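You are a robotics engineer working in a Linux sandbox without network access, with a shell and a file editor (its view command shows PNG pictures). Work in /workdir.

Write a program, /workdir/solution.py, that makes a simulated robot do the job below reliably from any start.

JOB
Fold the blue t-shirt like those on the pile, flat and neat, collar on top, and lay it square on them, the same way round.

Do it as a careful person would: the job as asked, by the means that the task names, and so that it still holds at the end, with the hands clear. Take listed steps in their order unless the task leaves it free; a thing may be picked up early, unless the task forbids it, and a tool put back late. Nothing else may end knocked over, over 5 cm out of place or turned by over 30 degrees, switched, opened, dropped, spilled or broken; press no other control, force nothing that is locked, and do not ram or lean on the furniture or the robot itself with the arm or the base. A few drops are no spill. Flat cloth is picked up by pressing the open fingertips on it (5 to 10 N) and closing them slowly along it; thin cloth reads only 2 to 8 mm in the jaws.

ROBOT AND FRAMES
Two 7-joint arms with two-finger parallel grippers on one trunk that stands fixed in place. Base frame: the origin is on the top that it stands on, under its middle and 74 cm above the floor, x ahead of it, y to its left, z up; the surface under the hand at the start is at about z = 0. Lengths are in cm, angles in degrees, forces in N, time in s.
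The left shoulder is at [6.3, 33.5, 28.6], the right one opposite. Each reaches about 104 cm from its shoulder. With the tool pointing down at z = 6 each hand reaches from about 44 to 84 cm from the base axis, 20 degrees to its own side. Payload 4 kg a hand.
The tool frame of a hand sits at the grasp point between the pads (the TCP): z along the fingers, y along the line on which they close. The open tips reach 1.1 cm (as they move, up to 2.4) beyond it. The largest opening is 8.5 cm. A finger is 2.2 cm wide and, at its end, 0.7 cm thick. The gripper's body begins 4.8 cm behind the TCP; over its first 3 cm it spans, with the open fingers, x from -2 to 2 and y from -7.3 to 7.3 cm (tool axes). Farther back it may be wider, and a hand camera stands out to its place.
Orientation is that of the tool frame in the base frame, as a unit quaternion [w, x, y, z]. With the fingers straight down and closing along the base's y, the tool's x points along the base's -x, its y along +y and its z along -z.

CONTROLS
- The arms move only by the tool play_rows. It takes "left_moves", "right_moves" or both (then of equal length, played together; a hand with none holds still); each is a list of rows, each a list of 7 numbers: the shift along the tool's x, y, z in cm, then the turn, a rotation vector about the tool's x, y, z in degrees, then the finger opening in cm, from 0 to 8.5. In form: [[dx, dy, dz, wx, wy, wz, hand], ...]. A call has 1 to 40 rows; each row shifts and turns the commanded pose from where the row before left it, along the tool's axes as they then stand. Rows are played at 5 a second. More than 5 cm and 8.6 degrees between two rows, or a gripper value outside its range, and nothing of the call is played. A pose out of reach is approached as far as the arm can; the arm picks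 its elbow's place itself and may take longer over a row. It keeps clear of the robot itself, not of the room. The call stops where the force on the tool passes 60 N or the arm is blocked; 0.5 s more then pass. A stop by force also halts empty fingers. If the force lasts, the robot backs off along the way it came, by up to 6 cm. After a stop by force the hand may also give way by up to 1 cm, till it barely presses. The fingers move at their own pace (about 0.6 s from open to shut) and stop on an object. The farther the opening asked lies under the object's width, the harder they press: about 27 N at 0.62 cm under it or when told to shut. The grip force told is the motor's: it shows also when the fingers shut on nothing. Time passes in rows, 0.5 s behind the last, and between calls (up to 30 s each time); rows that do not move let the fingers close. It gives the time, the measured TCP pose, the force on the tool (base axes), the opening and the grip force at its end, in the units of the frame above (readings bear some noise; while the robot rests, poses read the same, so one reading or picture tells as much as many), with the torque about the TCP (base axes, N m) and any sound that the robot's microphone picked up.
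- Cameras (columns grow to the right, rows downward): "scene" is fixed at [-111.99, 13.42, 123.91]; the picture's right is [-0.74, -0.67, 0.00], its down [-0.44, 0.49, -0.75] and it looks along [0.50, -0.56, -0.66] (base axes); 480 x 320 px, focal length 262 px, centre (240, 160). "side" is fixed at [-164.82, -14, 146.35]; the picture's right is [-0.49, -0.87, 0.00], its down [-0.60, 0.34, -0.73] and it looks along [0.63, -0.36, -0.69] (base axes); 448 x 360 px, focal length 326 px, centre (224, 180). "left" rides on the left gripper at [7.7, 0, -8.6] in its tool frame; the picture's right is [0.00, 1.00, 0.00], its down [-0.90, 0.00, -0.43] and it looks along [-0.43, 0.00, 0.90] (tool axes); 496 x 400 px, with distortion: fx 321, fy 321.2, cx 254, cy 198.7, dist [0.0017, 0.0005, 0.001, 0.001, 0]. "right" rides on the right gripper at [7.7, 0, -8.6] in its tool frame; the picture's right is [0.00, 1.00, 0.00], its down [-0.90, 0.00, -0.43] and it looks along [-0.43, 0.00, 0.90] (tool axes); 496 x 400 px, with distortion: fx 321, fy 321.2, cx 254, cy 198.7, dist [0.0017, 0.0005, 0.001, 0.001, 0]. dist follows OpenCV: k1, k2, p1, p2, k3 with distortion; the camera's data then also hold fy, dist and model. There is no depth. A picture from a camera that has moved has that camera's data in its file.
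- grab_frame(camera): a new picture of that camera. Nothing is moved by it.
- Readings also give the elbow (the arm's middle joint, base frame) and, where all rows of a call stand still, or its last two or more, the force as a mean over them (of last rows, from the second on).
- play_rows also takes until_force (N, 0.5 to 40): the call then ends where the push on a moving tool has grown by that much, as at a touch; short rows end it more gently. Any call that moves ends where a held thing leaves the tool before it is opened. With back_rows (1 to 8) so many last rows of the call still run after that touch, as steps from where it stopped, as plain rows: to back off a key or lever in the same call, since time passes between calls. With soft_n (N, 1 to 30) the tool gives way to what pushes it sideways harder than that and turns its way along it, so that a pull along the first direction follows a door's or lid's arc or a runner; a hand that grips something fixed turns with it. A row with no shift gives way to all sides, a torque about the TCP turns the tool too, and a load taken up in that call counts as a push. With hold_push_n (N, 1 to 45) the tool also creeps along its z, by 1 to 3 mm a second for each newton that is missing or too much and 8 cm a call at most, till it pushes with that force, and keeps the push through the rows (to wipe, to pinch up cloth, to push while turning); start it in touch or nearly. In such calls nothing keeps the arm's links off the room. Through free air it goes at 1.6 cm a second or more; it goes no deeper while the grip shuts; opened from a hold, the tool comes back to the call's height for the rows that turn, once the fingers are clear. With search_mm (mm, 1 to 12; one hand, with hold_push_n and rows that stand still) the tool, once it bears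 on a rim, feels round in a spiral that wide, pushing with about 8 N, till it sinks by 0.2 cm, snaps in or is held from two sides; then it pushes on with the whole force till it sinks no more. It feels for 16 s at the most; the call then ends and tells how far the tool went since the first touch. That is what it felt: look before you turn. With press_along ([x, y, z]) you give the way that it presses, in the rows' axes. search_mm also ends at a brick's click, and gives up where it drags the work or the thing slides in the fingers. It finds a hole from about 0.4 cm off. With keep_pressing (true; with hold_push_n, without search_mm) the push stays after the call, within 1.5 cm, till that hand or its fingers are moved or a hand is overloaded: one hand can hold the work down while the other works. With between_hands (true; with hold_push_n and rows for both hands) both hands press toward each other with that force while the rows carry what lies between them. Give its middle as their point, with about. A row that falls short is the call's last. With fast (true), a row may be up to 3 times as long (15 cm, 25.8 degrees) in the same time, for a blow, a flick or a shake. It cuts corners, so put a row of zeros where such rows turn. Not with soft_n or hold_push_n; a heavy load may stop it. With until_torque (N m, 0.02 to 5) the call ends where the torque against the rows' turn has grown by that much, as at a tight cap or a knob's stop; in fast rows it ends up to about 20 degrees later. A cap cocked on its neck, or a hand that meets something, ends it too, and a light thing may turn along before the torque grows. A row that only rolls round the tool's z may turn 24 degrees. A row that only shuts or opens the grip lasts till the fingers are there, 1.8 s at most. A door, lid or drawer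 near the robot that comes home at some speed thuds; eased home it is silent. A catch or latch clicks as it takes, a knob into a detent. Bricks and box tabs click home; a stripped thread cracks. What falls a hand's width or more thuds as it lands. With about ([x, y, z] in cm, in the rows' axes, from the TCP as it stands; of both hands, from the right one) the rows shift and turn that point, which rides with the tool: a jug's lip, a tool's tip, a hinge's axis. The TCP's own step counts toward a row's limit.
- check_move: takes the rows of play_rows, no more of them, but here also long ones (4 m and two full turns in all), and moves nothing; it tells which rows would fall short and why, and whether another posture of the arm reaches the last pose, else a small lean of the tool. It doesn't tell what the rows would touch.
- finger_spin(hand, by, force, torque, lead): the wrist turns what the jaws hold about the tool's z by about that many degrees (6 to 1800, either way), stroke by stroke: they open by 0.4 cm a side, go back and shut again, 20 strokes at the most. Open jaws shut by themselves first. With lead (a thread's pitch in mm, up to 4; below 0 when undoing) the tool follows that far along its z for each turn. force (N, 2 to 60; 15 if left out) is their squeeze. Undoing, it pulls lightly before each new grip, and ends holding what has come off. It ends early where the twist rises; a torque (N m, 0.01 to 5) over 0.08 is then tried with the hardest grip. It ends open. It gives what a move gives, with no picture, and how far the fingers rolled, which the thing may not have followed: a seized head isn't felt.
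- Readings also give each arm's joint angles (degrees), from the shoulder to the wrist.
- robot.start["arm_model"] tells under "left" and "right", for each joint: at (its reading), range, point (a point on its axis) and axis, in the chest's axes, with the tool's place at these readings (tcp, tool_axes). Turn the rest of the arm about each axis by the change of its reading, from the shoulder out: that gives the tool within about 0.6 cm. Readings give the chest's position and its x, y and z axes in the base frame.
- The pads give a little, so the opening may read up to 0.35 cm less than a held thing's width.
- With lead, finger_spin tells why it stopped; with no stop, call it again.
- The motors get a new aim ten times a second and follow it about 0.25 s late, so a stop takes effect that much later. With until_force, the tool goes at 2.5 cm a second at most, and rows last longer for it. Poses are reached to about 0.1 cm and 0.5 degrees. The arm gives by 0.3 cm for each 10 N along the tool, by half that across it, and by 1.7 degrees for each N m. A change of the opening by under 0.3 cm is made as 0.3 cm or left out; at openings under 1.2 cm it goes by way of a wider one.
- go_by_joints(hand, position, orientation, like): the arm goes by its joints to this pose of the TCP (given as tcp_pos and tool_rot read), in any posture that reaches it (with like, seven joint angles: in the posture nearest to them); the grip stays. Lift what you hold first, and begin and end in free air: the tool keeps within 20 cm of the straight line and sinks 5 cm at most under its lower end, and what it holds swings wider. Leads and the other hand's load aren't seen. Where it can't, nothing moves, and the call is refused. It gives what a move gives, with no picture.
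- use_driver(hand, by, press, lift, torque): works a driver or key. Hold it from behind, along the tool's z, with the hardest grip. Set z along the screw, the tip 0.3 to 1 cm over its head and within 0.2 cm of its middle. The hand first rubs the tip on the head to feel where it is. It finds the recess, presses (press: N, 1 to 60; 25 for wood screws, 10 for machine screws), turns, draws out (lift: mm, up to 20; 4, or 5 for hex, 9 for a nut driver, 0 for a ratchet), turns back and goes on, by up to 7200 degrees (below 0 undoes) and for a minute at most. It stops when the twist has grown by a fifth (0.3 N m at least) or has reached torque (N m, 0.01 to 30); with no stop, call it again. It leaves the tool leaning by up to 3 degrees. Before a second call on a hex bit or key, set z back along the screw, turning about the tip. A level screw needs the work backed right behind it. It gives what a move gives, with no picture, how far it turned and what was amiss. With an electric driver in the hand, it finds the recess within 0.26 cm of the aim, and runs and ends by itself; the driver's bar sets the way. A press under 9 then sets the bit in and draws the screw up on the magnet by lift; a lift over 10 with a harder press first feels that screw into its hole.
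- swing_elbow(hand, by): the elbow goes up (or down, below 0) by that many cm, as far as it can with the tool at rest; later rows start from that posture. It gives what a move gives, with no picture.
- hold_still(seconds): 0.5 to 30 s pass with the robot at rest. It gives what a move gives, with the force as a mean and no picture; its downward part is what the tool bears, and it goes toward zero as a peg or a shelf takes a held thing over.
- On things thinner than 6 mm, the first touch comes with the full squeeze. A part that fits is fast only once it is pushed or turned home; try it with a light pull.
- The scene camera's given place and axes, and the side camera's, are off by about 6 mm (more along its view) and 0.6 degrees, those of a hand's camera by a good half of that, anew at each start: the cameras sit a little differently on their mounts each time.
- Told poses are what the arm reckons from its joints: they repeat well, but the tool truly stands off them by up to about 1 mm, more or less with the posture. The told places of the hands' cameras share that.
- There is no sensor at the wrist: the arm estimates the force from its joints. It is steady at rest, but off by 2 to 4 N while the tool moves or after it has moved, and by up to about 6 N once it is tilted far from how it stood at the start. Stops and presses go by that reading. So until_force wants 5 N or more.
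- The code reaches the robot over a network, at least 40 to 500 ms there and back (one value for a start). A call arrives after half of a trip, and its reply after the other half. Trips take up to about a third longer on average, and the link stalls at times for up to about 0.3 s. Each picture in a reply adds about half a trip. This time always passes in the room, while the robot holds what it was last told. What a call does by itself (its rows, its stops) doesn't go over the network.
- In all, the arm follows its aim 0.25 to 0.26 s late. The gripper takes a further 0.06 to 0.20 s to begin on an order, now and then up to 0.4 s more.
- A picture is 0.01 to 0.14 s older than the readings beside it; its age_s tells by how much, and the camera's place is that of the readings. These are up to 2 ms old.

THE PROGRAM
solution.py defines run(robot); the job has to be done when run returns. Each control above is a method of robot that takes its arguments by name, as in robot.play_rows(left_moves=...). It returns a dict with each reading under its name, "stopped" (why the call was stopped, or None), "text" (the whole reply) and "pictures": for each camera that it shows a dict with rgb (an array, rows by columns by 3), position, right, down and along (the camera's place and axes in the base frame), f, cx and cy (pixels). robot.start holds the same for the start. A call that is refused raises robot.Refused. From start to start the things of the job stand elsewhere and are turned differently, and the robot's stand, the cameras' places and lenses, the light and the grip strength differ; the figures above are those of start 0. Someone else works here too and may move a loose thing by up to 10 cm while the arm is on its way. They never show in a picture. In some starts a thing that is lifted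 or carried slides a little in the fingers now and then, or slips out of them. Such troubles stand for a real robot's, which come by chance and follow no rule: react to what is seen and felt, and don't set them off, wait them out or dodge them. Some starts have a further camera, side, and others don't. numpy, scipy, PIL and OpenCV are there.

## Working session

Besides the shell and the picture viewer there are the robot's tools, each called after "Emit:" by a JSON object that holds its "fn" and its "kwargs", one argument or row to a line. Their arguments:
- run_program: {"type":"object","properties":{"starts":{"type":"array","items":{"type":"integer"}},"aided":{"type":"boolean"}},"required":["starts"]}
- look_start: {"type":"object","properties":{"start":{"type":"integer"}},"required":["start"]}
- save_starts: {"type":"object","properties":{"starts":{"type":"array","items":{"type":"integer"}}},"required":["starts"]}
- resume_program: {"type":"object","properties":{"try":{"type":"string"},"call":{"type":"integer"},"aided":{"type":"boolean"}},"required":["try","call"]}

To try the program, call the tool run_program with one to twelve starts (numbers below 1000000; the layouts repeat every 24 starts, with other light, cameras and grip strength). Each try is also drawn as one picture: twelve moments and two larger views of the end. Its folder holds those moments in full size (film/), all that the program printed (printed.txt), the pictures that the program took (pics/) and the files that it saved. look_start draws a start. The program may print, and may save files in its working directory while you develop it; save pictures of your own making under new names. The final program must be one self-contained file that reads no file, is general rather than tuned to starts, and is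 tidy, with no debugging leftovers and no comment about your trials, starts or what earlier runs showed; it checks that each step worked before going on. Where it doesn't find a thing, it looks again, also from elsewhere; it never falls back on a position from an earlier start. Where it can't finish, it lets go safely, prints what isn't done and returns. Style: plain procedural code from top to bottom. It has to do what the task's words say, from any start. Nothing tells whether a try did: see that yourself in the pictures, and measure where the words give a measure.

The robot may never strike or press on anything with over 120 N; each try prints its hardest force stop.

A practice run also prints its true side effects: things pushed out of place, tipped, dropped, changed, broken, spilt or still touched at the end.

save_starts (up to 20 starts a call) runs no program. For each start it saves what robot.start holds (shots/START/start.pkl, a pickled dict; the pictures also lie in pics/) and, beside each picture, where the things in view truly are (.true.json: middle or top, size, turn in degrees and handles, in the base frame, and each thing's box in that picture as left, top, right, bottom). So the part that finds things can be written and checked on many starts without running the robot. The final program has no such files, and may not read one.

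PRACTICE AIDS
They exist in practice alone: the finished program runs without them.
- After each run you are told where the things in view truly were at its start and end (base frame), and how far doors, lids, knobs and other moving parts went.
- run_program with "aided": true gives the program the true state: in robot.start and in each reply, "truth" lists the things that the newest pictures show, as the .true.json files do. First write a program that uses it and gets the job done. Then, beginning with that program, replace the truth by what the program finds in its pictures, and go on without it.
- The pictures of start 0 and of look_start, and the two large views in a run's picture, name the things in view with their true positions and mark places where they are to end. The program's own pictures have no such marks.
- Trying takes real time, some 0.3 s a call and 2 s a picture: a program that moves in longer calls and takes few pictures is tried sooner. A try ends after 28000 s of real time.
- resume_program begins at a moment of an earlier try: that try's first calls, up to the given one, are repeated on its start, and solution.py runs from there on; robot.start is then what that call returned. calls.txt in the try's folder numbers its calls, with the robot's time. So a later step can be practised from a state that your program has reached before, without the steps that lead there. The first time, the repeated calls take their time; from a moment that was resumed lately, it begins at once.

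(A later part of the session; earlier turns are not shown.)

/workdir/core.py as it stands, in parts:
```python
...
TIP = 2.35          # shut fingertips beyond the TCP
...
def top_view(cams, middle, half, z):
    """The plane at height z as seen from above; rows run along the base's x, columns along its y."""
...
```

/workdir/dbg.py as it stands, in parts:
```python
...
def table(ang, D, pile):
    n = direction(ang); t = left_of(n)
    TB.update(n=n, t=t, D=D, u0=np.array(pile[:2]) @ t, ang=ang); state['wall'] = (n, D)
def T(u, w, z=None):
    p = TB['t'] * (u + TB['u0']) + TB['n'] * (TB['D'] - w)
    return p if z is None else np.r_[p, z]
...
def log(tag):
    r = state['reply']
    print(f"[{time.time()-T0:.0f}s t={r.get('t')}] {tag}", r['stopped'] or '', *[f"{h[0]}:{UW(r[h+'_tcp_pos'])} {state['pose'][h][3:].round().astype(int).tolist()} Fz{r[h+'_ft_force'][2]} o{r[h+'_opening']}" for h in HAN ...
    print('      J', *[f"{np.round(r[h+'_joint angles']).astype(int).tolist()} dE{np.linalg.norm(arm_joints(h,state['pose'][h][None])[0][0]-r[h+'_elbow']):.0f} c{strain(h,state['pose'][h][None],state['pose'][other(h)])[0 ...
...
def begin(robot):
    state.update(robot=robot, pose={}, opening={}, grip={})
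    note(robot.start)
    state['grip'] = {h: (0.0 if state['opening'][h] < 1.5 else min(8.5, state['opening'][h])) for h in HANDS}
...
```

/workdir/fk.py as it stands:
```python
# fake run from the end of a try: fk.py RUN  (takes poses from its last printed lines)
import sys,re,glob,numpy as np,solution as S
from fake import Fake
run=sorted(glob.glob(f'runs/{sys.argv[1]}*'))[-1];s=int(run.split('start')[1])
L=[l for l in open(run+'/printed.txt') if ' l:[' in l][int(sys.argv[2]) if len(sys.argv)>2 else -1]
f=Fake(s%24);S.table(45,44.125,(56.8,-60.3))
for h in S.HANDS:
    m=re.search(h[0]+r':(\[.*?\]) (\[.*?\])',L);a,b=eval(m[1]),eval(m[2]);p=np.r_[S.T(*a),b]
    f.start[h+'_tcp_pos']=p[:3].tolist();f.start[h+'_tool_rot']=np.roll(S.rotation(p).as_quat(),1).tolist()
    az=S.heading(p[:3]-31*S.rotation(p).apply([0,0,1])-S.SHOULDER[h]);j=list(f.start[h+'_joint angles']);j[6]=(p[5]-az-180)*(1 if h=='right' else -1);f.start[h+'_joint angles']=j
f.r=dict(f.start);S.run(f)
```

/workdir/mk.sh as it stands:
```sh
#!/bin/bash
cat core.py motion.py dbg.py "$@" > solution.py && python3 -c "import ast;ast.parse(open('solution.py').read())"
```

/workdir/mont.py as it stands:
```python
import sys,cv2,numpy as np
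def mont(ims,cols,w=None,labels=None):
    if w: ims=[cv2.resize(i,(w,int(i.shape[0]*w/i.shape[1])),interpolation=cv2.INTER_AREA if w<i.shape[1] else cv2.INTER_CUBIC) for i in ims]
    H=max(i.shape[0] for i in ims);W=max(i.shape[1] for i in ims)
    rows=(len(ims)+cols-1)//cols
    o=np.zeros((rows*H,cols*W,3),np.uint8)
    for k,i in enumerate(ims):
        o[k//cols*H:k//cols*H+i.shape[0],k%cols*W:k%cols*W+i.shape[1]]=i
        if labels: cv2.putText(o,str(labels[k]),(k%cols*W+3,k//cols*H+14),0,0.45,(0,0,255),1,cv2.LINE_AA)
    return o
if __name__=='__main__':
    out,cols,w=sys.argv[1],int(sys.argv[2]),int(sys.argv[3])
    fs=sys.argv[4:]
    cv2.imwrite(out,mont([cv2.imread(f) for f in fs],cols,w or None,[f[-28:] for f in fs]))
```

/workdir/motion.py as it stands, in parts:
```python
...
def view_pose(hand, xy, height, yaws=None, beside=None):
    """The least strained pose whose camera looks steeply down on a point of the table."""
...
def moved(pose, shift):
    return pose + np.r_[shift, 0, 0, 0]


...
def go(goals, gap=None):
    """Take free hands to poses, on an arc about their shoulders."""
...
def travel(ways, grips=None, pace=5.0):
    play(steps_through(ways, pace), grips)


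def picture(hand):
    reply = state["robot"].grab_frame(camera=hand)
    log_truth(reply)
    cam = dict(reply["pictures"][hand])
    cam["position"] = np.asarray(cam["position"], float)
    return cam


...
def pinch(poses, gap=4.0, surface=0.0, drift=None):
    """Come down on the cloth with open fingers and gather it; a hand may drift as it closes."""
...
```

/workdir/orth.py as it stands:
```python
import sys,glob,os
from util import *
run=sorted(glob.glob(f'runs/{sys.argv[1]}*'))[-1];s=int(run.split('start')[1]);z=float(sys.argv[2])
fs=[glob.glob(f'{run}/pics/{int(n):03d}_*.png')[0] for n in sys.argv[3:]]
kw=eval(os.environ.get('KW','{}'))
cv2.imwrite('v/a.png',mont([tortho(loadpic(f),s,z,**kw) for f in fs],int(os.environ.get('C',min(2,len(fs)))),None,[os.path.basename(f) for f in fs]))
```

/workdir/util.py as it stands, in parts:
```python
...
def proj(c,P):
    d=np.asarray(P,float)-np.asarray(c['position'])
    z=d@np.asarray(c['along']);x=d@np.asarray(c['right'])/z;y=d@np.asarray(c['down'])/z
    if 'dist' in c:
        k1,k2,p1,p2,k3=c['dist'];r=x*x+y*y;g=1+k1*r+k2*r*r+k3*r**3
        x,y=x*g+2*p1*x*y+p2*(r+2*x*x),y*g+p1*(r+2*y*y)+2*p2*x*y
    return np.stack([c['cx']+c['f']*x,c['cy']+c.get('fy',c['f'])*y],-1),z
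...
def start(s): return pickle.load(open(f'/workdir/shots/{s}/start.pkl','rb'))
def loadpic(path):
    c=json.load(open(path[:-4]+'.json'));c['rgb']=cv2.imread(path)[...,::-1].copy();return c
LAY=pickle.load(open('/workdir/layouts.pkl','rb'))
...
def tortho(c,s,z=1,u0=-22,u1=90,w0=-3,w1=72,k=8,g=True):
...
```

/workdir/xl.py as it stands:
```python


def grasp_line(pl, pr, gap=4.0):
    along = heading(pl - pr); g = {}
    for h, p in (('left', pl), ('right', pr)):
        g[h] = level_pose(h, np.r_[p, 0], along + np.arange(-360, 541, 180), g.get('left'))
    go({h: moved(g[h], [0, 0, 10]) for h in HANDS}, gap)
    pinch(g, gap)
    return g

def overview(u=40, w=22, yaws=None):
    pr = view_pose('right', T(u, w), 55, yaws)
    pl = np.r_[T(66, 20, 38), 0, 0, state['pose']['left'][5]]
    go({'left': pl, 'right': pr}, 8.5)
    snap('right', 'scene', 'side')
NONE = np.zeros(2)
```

Emit:
{"fn": "resume_program", "kwargs": {
  "try": "016_start5",
  "call": 44,
  "aided": true
}}

```text
start 5: the program ran to its end; ended at 140 s after 14 calls; force stops 0; side effects: none; picture: runs/017_start5/film.png
truly, at the start (base frame, cm): blue t-shirt middle [36.2, -25.6, 3.3], its own corners (two of the hem, then the upper outer ends) [[36.2, -47.4, 0.2], [17.9, -15.3, 0.2], [42.3, -14.1, 0.1], [46.3, -25.8, 0.1]], the middle of its top edge [39.7, -24.4, 7.3], 25% lying open; folded blue t-shirt middle [56.8, -60.3, 2.9], turned -48.0 degrees; folded blue t-shirt middle [58.0, -59.1, 0.9], turned -50.0 degrees
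truly, at the end (base frame, cm): blue t-shirt middle [56.1, -63.1, 5.5], its own corners (two of the hem, then the upper outer ends) [[66.5, -52.6, 4.2], [69.3, -58.4, 4.5], [57.3, -55.3, 4.0], [60.0, -60.4, 4.9]], the middle of its top edge [68.9, -56.8, 4.6], 24% lying open; folded blue t-shirt middle [56.8, -60.3, 2.9], turned -48.0 degrees; folded blue t-shirt middle [58.0, -59.1, 0.9], turned -50.0 degrees
[217s t=102.9] play  l:[66.1, 20.0, 37.9] [0, 0, 43] Fz-1.0 o8.53 r:[-10.2, 57.9, 18.3] [0, 0, 225] Fz-0.5 o4.05
      J [20, 8, -36, 86, 5, 87, 81] dE4 c0 [-40, 55, 3, 41, -3, 84, 86] dE0 c0
[277s t=111.9] play  l:[66.1, 20.0, 37.9] [0, 0, 43] Fz-0.9 o8.53 r:[-10.5, 58.0, 6.9] [0, 0, 225] Fz9.9 o0.65
      J [20, 8, -36, 86, 5, 87, 81] dE4 c0 [-40, 60, 2, 52, -2, 68, 87] dE0 c0
[291s t=113.6] play  l:[66.1, 20.1, 37.9] [0, 0, 43] Fz-0.9 o8.53 r:[-12.1, 63.0, 7.0] [0, 0, 225] Fz4.7 o0.35
      J [20, 8, -36, 86, 5, 87, 81] dE4 c0 [-44, 63, 2, 46, -2, 71, 91] dE0 c0
[308s t=117.0] play  l:[66.1, 20.0, 37.9] [0, 0, 43] Fz-1.1 o8.53 r:[-12.0, 63.0, 16.5] [0, 0, 225] Fz0.4 o3.05
      J [20, 8, -36, 86, 5, 87, 81] dE4 c0 [-44, 58, 2, 37, -2, 84, 91] dE0 c1
[309s t=119.6] play  l:[66.1, 20.0, 37.9] [0, 0, 43] Fz-1.0 o8.53 r:[4.1, 50.1, 44.7] [15, 0, 180] Fz-0.4 o8.53
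      J [20, 8, -36, 86, 5, 87, 81] dE4 c0 [-32, 21, 6, 56, -11, 90, 37] dE0 c0
   own [[-0.1, 34.0, 4.7], [-2.6, 35.6, 5.3], [5.1, 43.3, 4.0], [-0.9, 44.7, 5.6]] neck [-2.8, 34.2, 5.5] open 0.25 top 10.0
[313s t=121.9] play  l:[66.1, 20.0, 37.9] [0, 0, 43] Fz-0.8 o8.53 r:[-8.6, 34.4, 18.2] [7, 7, 225] Fz0.7 o4.05
      J [20, 8, -36, 86, 5, 87, 81] dE4 c0 [-26, 61, -3, 30, -7, 86, 69] dE1 c3
[380s t=130.7] play  l:[66.1, 20.0, 37.9] [0, 0, 43] Fz-1.1 o8.53 r:[-8.7, 34.3, 6.8] [7, 7, 225] Fz5.7 o0.73
      J [20, 8, -36, 86, 5, 87, 81] dE4 c0 [-26, 65, -4, 43, -6, 69, 72] dE1 c0
[393s t=132.3] play  l:[66.1, 20.1, 37.9] [0, 0, 43] Fz-1.2 o8.53 r:[-13.6, 37.5, 7.1] [7, 7, 225] Fz6.8 o0.73
      J [20, 8, -36, 86, 5, 87, 81] dE4 c0 [-29, 73, -4, 22, -6, 81, 74] dE1 c6
[415s t=136.6] play  l:[66.1, 20.1, 37.9] [0, 0, 43] Fz-1.1 o8.53 r:[-13.4, 38.5, 16.6] [7, 7, 225] Fz0.0 o3.0
      J [20, 8, -36, 86, 5, 87, 81] dE4 c0 [-29, 74, -3, 2, -7, 100, 73] dE1 c22
[417s t=139.9] play  l:[66.1, 20.1, 37.9] [0, 0, 43] Fz-1.0 o8.53 r:[3.9, 50.0, 45.1] [15, 0, 180] Fz0.9 o8.48
      J [20, 8, -36, 86, 5, 87, 81] dE4 c0 [-36, 22, 0, 54, -9, 92, 34] dE1 c0
   own [[-1.4, 34.3, 4.2], [-7.5, 36.4, 4.5], [3.2, 42.7, 4.0], [-2.3, 44.4, 4.9]] neck [-6.1, 35.6, 4.6] open 0.24 top 9.7
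```

```bash
cd /workdir && KW="dict(k=16,u0=-22,u1=24,w0=22,w1=72)" python3 orth.py 017 6 $(ls runs/017*/pics/*right.png | sed 's/.*\/\([0-9]*\)_right.png/\1/' | tail -2)
```

```text
(no output)
```

View /workdir/v/a.png

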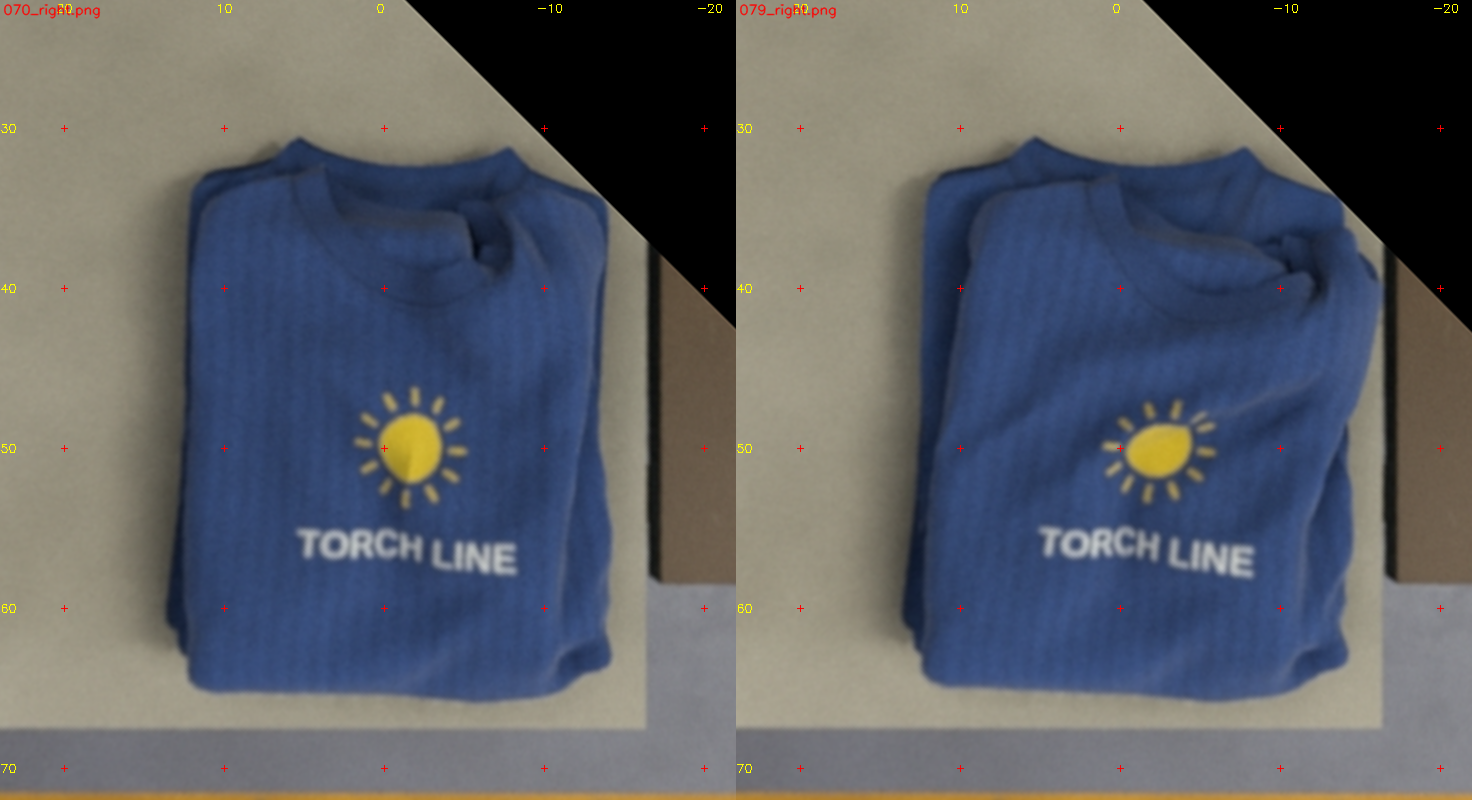

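```bash
cd /workdir
ls runs/010_start*/pics/*right.png | head -20; python3 - <<'E'
import glob
from util import *
ims=[]
for s in (24,15,5):
    f=sorted(glob.glob(f'runs/010_start{s}/pics/*right.png'))[1];c=loadpic(f)
    p=LAY[s%24]['pile'];a=np.radians(p['yaw']+90);Y=-np.array([np.cos(a),np.sin(a),0]);X=np.array([Y[1],-Y[0],0])
    k=14;x,y=np.meshgrid(np.arange(19,-19,-1/k),np.arange(-23,23,1/k))
    P=np.r_[p['centre'][:2],3.9]+x[...,None]*X+y[...,None]*Y
    uv=proj(c,P)[0].astype(np.float32);im=cv2.remap(np.ascontiguousarray(c['rgb'][...,::-1]),uv[...,0],uv[...,1],cv2.INTER_CUBIC)
    cv2.rectangle(im,(int((19-14.3)*k),int((23-18.6)*k)),(int((19+14.3)*k),int((23+18.6)*k)),(0,0,255),1)
    for yy in range(-20,21,5):
        for xx in range(-15,16,5): cv2.drawMarker(im,(int((19-xx)*k),int((23+yy)*k)),(0,255,255),0,4)
    ims.append(im);print(f,p,np.array(c['position'])-p['centre'])
cv2.imwrite('v/a.png',mont(ims,3))
E
```

```text
runs/010_start15/pics/000_right.png
runs/010_start15/pics/003_right.png
runs/010_start15/pics/012_right.png
runs/010_start24/pics/000_right.png
runs/010_start24/pics/003_right.png
runs/010_start24/pics/012_right.png
runs/010_start24/pics/025_right.png
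runs/010_start5/pics/000_right.png
runs/010_start5/pics/003_right.png
runs/010_start5/pics/012_right.png
runs/010_start5/pics/026_right.png
runs/010_start24/pics/003_right.png {'name': 'folded blue t-shirt', 'centre': [53.4, -58.2, 2.9], 'size': [28.6, 37.2, 2.0], 'yaw': -44.0, 'tilt': 0, 'foot_top_z': [2.0, 3.9], 'box': [118, 124, 169, 147]} [ 0.13  0.33 47.21]
runs/010_start15/pics/003_right.png {'name': 'folded blue t-shirt', 'centre': [23.4, -59.0, 2.9], 'size': [28.6, 37.2, 2.0], 'yaw': -88.0, 'tilt': 0, 'foot_top_z': [2.0, 3.9], 'box': [335, 220, 419, 275]} [ 0.27  0.34 47.24]
runs/010_start5/pics/003_right.png {'name': 'folded blue t-shirt', 'centre': [56.8, -60.3, 2.9], 'size': [28.6, 37.2, 2.0], 'yaw': -48.0, 'tilt': 0, 'foot_top_z': [2.0, 3.9], 'box': [204, 251, 344, 320]} [ 0.07  0.53 47.23]
```

View /workdir/v/a.png

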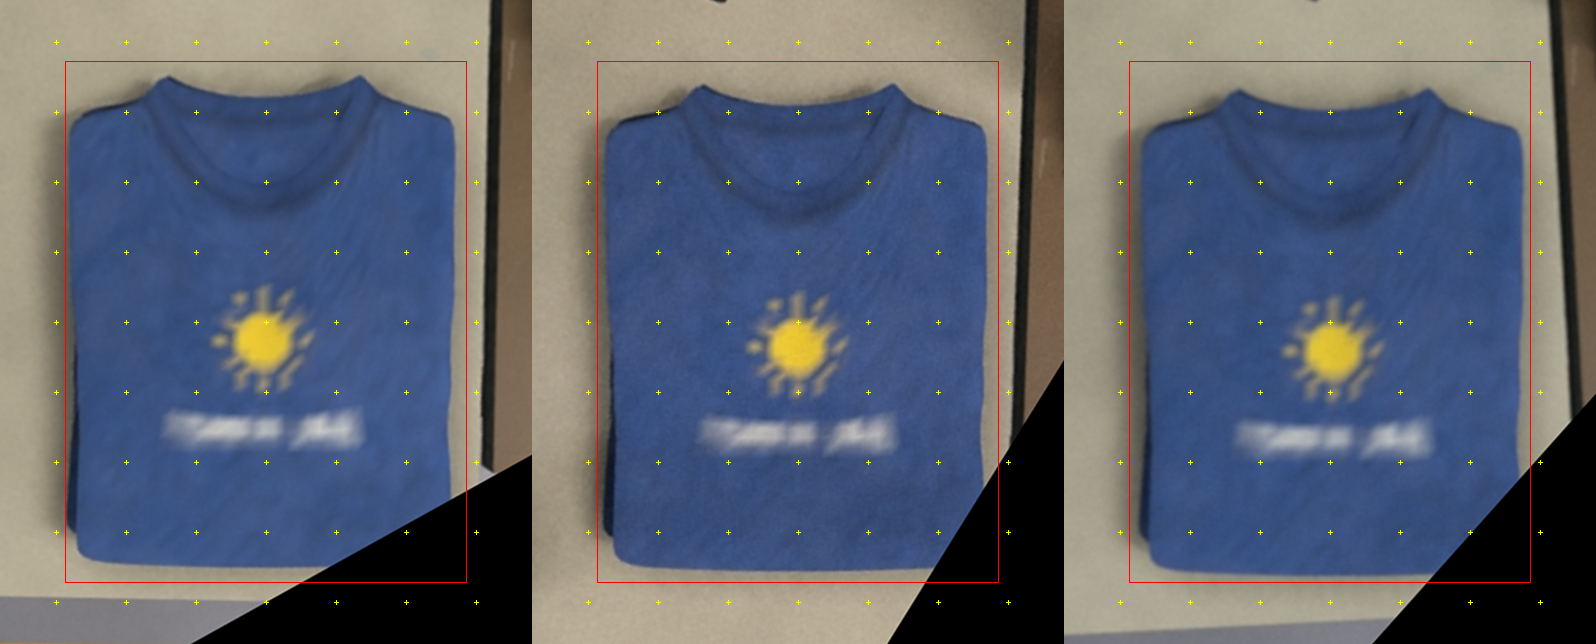

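```bash
cd /workdir && cat >> xl.py <<'E'

def stereo(u, w, z=0, yaw=225):
    for du, dw in ((-10, 0), (-3, 4), (3, -3), (10, 1)):
        p = view_pose('right', T(u, w + 3), 44 + z, [yaw])
        p[:2] += T(du, dw) - T(0, 0)
        travel({'right': [p]}, {'right': 8.5}, 9); picture('right')

def press(u, w, surface=0, yaw=225, h=0.6):
    p = np.r_[T(u, w, surface + TIP + h), 0, 0, yaw]
    travel({'right': [moved(p, [0, 0, 8]), moved(p, [0, 0, 2]), p]}, None, 5)
    travel({'right': [moved(p, [0, 0, 8])]}, None, 5)
E
cat > e9.py <<'E'

def run(robot):
    table(45, 44.125, (56.8, -60.3)); begin(robot)
    stereo(35, 20)
    go({'right': np.r_[T(28, 35, 14), 0, 0, 225]}, 3.0)
    for u, w in ((26, 36), (31, 36), (24.5, 31), (37, 35.5), (44, 35.5)):
        press(u, w, h=0.8)
    stereo(35, 20)
E
./mk.sh xl.py e9.py;python3 fk.py 013 | grep -v 'own\| J ' | cut -c1-200 | tail -3
cat > hmap.py <<'E'
# hmap.py RUN u0 u1 w0 w1 zbase groups(comma lists of picture numbers)
import sys,glob
from util import *
run=sorted(glob.glob(f'runs/{sys.argv[1]}*'))[-1];s=int(run.split('start')[1]);u0,u1,w0,w1,zb=map(float,sys.argv[2:7])
k=8;out=[]
for grp in sys.argv[7:]:
    cams=[loadpic(glob.glob(f'{run}/pics/{int(n):03d}_*.png')[0]) for n in grp.split(',')]
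    zs=np.arange(zb-0.5,zb+8,0.2);vol=[];rgbs=[]
    for z in zs:
        ims=[tortho(c,s,z,u0,u1,w0,w1,k,False).astype(np.float32) for c in cams]
        g=[np.log(i.sum(2)+20) for i in ims];g=[cv2.GaussianBlur(a,(0,0),1.2)-cv2.GaussianBlur(a,(0,0),10) for a in g]
        g=[a/np.sqrt(cv2.GaussianBlur(a*a,(0,0),6)+1e-4) for a in g]
        vol.append(cv2.GaussianBlur(np.var(g,0),(0,0),7));rgbs.append(np.median(ims,0))
    vol=np.array(vol);i=vol.argmin(0);h=cv2.medianBlur(zs[i].astype(np.float32),5)-zb
    rgb=np.take_along_axis(np.array(rgbs),i[None,...,None],0)[0].astype(np.uint8)
    blue=(rgb[...,0].astype(int)-rgb[...,2]>15)
    col=cv2.applyColorMap(np.clip(h/7*255,0,255).astype(np.uint8),cv2.COLORMAP_TURBO);col[~blue]//=4
    for y in range(16,h.shape[0],28):
        for x in range(14,h.shape[1],32):
            if blue[y,x]: cv2.putText(col,f'{h[y,x]:.1f}',(x-12,y+4),0,.38,(0,0,0))
    print(np.percentile(h[blue],[5,25,50,75,95]).round(1));out+=[rgb,col]
cv2.imwrite('v/a.png',mont(out,4))
E
```

```text
[0s t=22.1] play  l:[72.0, 17.9, 38.0] [0, 0, 45] Fz0.0 o8.53 r:[32.0, 32.6, 33.8] [11, 11, 225] Fz0.0 o8.5
[0s t=23.2] play  l:[72.0, 17.9, 38.0] [0, 0, 45] Fz0.0 o8.53 r:[38.0, 25.6, 33.8] [11, 11, 225] Fz0.0 o8.5
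[0s t=24.1] play  l:[72.0, 17.9, 38.0] [0, 0, 45] Fz0.0 o8.53 r:[45.0, 29.6, 33.8] [11, 11, 225] Fz0.0 o8.5
```

Emit:
{"fn": "resume_program", "kwargs": {
  "try": "013_start5",
  "call": 40,
  "aided": true
}}

```text
start 5: the program ran to its end; ended at 121 s after 27 calls; force stops 0; side effects: none; picture: runs/018_start5/film.png
truly, at the start (base frame, cm): blue t-shirt middle [36.2, -25.6, 3.3], its own corners (two of the hem, then the upper outer ends) [[36.2, -47.4, 0.2], [17.9, -15.3, 0.2], [42.3, -14.1, 0.1], [46.3, -25.8, 0.1]], the middle of its top edge [39.7, -24.4, 7.3], 25% lying open; folded blue t-shirt middle [56.8, -60.3, 2.9], turned -48.0 degrees; folded blue t-shirt middle [58.0, -59.1, 0.9], turned -50.0 degrees
truly, at the end (base frame, cm): blue t-shirt middle [49.8, -17.8, 1.4], its own corners (two of the hem, then the upper outer ends) [[57.4, -4.8, 0.5], [62.9, -10.6, 0.4], [50.1, -11.1, 0.1], [53.6, -16.8, 0.9]], the middle of its top edge [61.2, -5.5, 0.4], 28% lying open
25] Fz1.1 o3.05
      J [18, -2, -28, 94, -1, 87, 89] dE0 c0 [0, 27, 3, 112, -2, 41, 49] dE0 c0
[27s t=105.7] play  l:[72.0, 17.8, 38.0] [0, 0, 45] Fz1.2 o8.53 r:[31.0, 36.0, 3.1] [0, 0, 225] Fz3.2 o3.05
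      J [18, -2, -28, 95, -1, 87, 89] dE0 c0 [4, 35, 1, 122, -2, 23, 44] dE0 c0
[33s t=106.8] play  l:[72.0, 17.8, 38.0] [0, 0, 45] Fz1.1 o8.53 r:[31.0, 36.1, 11.1] [0, 0, 225] Fz-0.1 o3.05
      J [18, -2, -28, 94, -1, 87, 89] dE0 c0 [4, 24, 2, 118, -1, 38, 44] dE0 c0
[37s t=108.4] play  l:[72.0, 17.8, 38.0] [0, 0, 45] Fz1.3 o8.53 r:[24.5, 30.9, 3.4] [0, 0, 225] Fz5.3 o3.05
      J [18, -2, -28, 95, -1, 87, 89] dE0 c0 [3, 40, 2, 106, -3, 34, 47] dE0 c0
[43s t=109.4] play  l:[72.0, 17.8, 38.0] [0, 0, 45] Fz1.0 o8.53 r:[24.5, 31.1, 10.9] [0, 0, 225] Fz-1.2 o3.05
      J [18, -2, -28, 94, -1, 87, 89] dE0 c0 [3, 32, 3, 104, -2, 44, 46] dE0 c0
[47s t=111.3] play  l:[72.0, 17.8, 38.0] [0, 0, 45] Fz1.0 o8.53 r:[37.1, 35.4, 3.2] [0, 0, 225] Fz0.4 o3.05
      J [18, -2, -28, 95, -1, 87, 89] dE0 c0 [12, 33, 1, 128, -2, 19, 36] dE0 c0
[52s t=112.3] play  l:[72.0, 17.8, 38.0] [0, 0, 45] Fz1.3 o8.53 r:[37.0, 35.6, 11.2] [0, 0, 225] Fz-0.6 o3.05
      J [18, -2, -28, 94, -1, 87, 89] dE0 c0 [13, 21, 2, 124, 0, 35, 34] dE0 c0
[56s t=113.9] play  l:[72.0, 17.8, 38.0] [0, 0, 45] Fz1.2 o8.53 r:[44.1, 35.4, 3.2] [0, 0, 225] Fz4.7 o3.05
      J [18, -2, -28, 95, -1, 87, 89] dE0 c0 [24, 31, 1, 134, -2, 15, 24] dE0 c0
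[61s t=115.0] play  l:[72.0, 17.8, 38.0] [0, 0, 45] Fz1.1 o8.53 r:[44.0, 35.5, 11.0] [0, 0, 225] Fz0.3 o3.05
      J [18, -2, -28, 94, -1, 87, 89] dE0 c0 [24, 18, 1, 130, -1, 32, 24] dE0 c0
[62s t=116.4] play  l:[72.0, 17.9, 38.0] [0, 0, 45] Fz1.1 o8.53 r:[25.0, 28.6, 33.8] [10, 10, 225] Fz-0.7 o8.48
      J [18, -2, -28, 95, -1, 87, 89] dE0 c0 [0, 13, 5, 88, -13, 70, 53] dE0 c0
   own [[38.8, 6.9, 0.5], [30.8, 7.1, 0.4], [39.5, 16.5, 0.1], [33.0, 18.1, 0.9]] neck [35.6, 4.7, 0.4] open 0.28 top 4.4
[63s t=117.5] play  l:[72.0, 17.8, 38.0] [0, 0, 45] Fz1.1 o8.53 r:[32.0, 32.6, 33.8] [11, 11, 225] Fz0.4 o8.48
      J [18, -2, -28, 95, -1, 87, 89] dE0 c0 [2, 2, 3, 101, -12, 66, 50] dE0 c0
[65s t=119.5] play  l:[72.0, 17.8, 38.0] [0, 0, 45] Fz1.0 o8.53 r:[38.0, 25.8, 33.8] [10, 11, 225] Fz0.1 o8.48
      J [18, -2, -28, 95, -1, 87, 89] dE0 c0 [11, 5, -4, 98, -8, 65, 33] dE1 c0
[66s t=120.5] play  l:[72.0, 17.8, 38.0] [0, 0, 45] Fz1.5 o8.53 r:[45.0, 29.7, 33.8] [11, 10, 225] Fz-0.1 o8.48
      J [18, -2, -28, 95, -1, 87, 89] dE0 c0 [15, -4, -8, 107, -6, 64, 24] dE0 c0
```

```bash
cd /workdir && N=$(ls runs/018*/pics/*right.png | sed 's/.*\/0*\([0-9]*\)_right.png/\1/' | tail -8 | paste -sd, ); echo $N; python3 hmap.py 018 14 56 -2 44 0 $(echo $N | cut -d, -f1-4) $(echo $N | cut -d, -f5-8)
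```

```text
58,60,63,65,81,83,85,87
[0.9 1.9 2.5 3.1 3.9]
[0.5 1.7 2.3 2.9 3.7]
```

View /workdir/v/a.png

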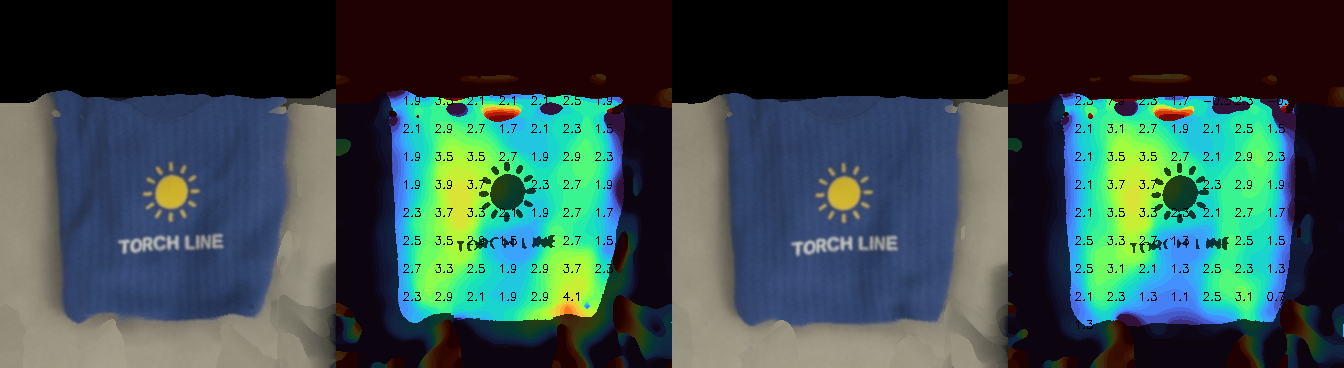

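```bash
cd /workdir
cat > t2.py <<'E'
import sys;from util import *
import core as C
ims=[]
for s in [int(a) for a in sys.argv[1:]]:
    P=start(s)['pictures']
    for k in P: P[k]['position']=np.array(P[k]['position'])
    v=C.top_view([P['left'],P['right']],np.array([40,-25.]),65,1.0)
    im=v['rgb'][::-1,::-1,::-1].copy();e=cv2.Canny(v['blue'][::-1,::-1].astype(np.uint8)*255,50,100)>0;im[cv2.dilate(e.astype(np.uint8),None)>0]=(0,0,255)
    ims.append(im)
cv2.imwrite('v/a.png',mont(ims,6,270,sys.argv[1:]))
E
python3 t2.py $(seq 0 23)
```

```text
(no output)
```

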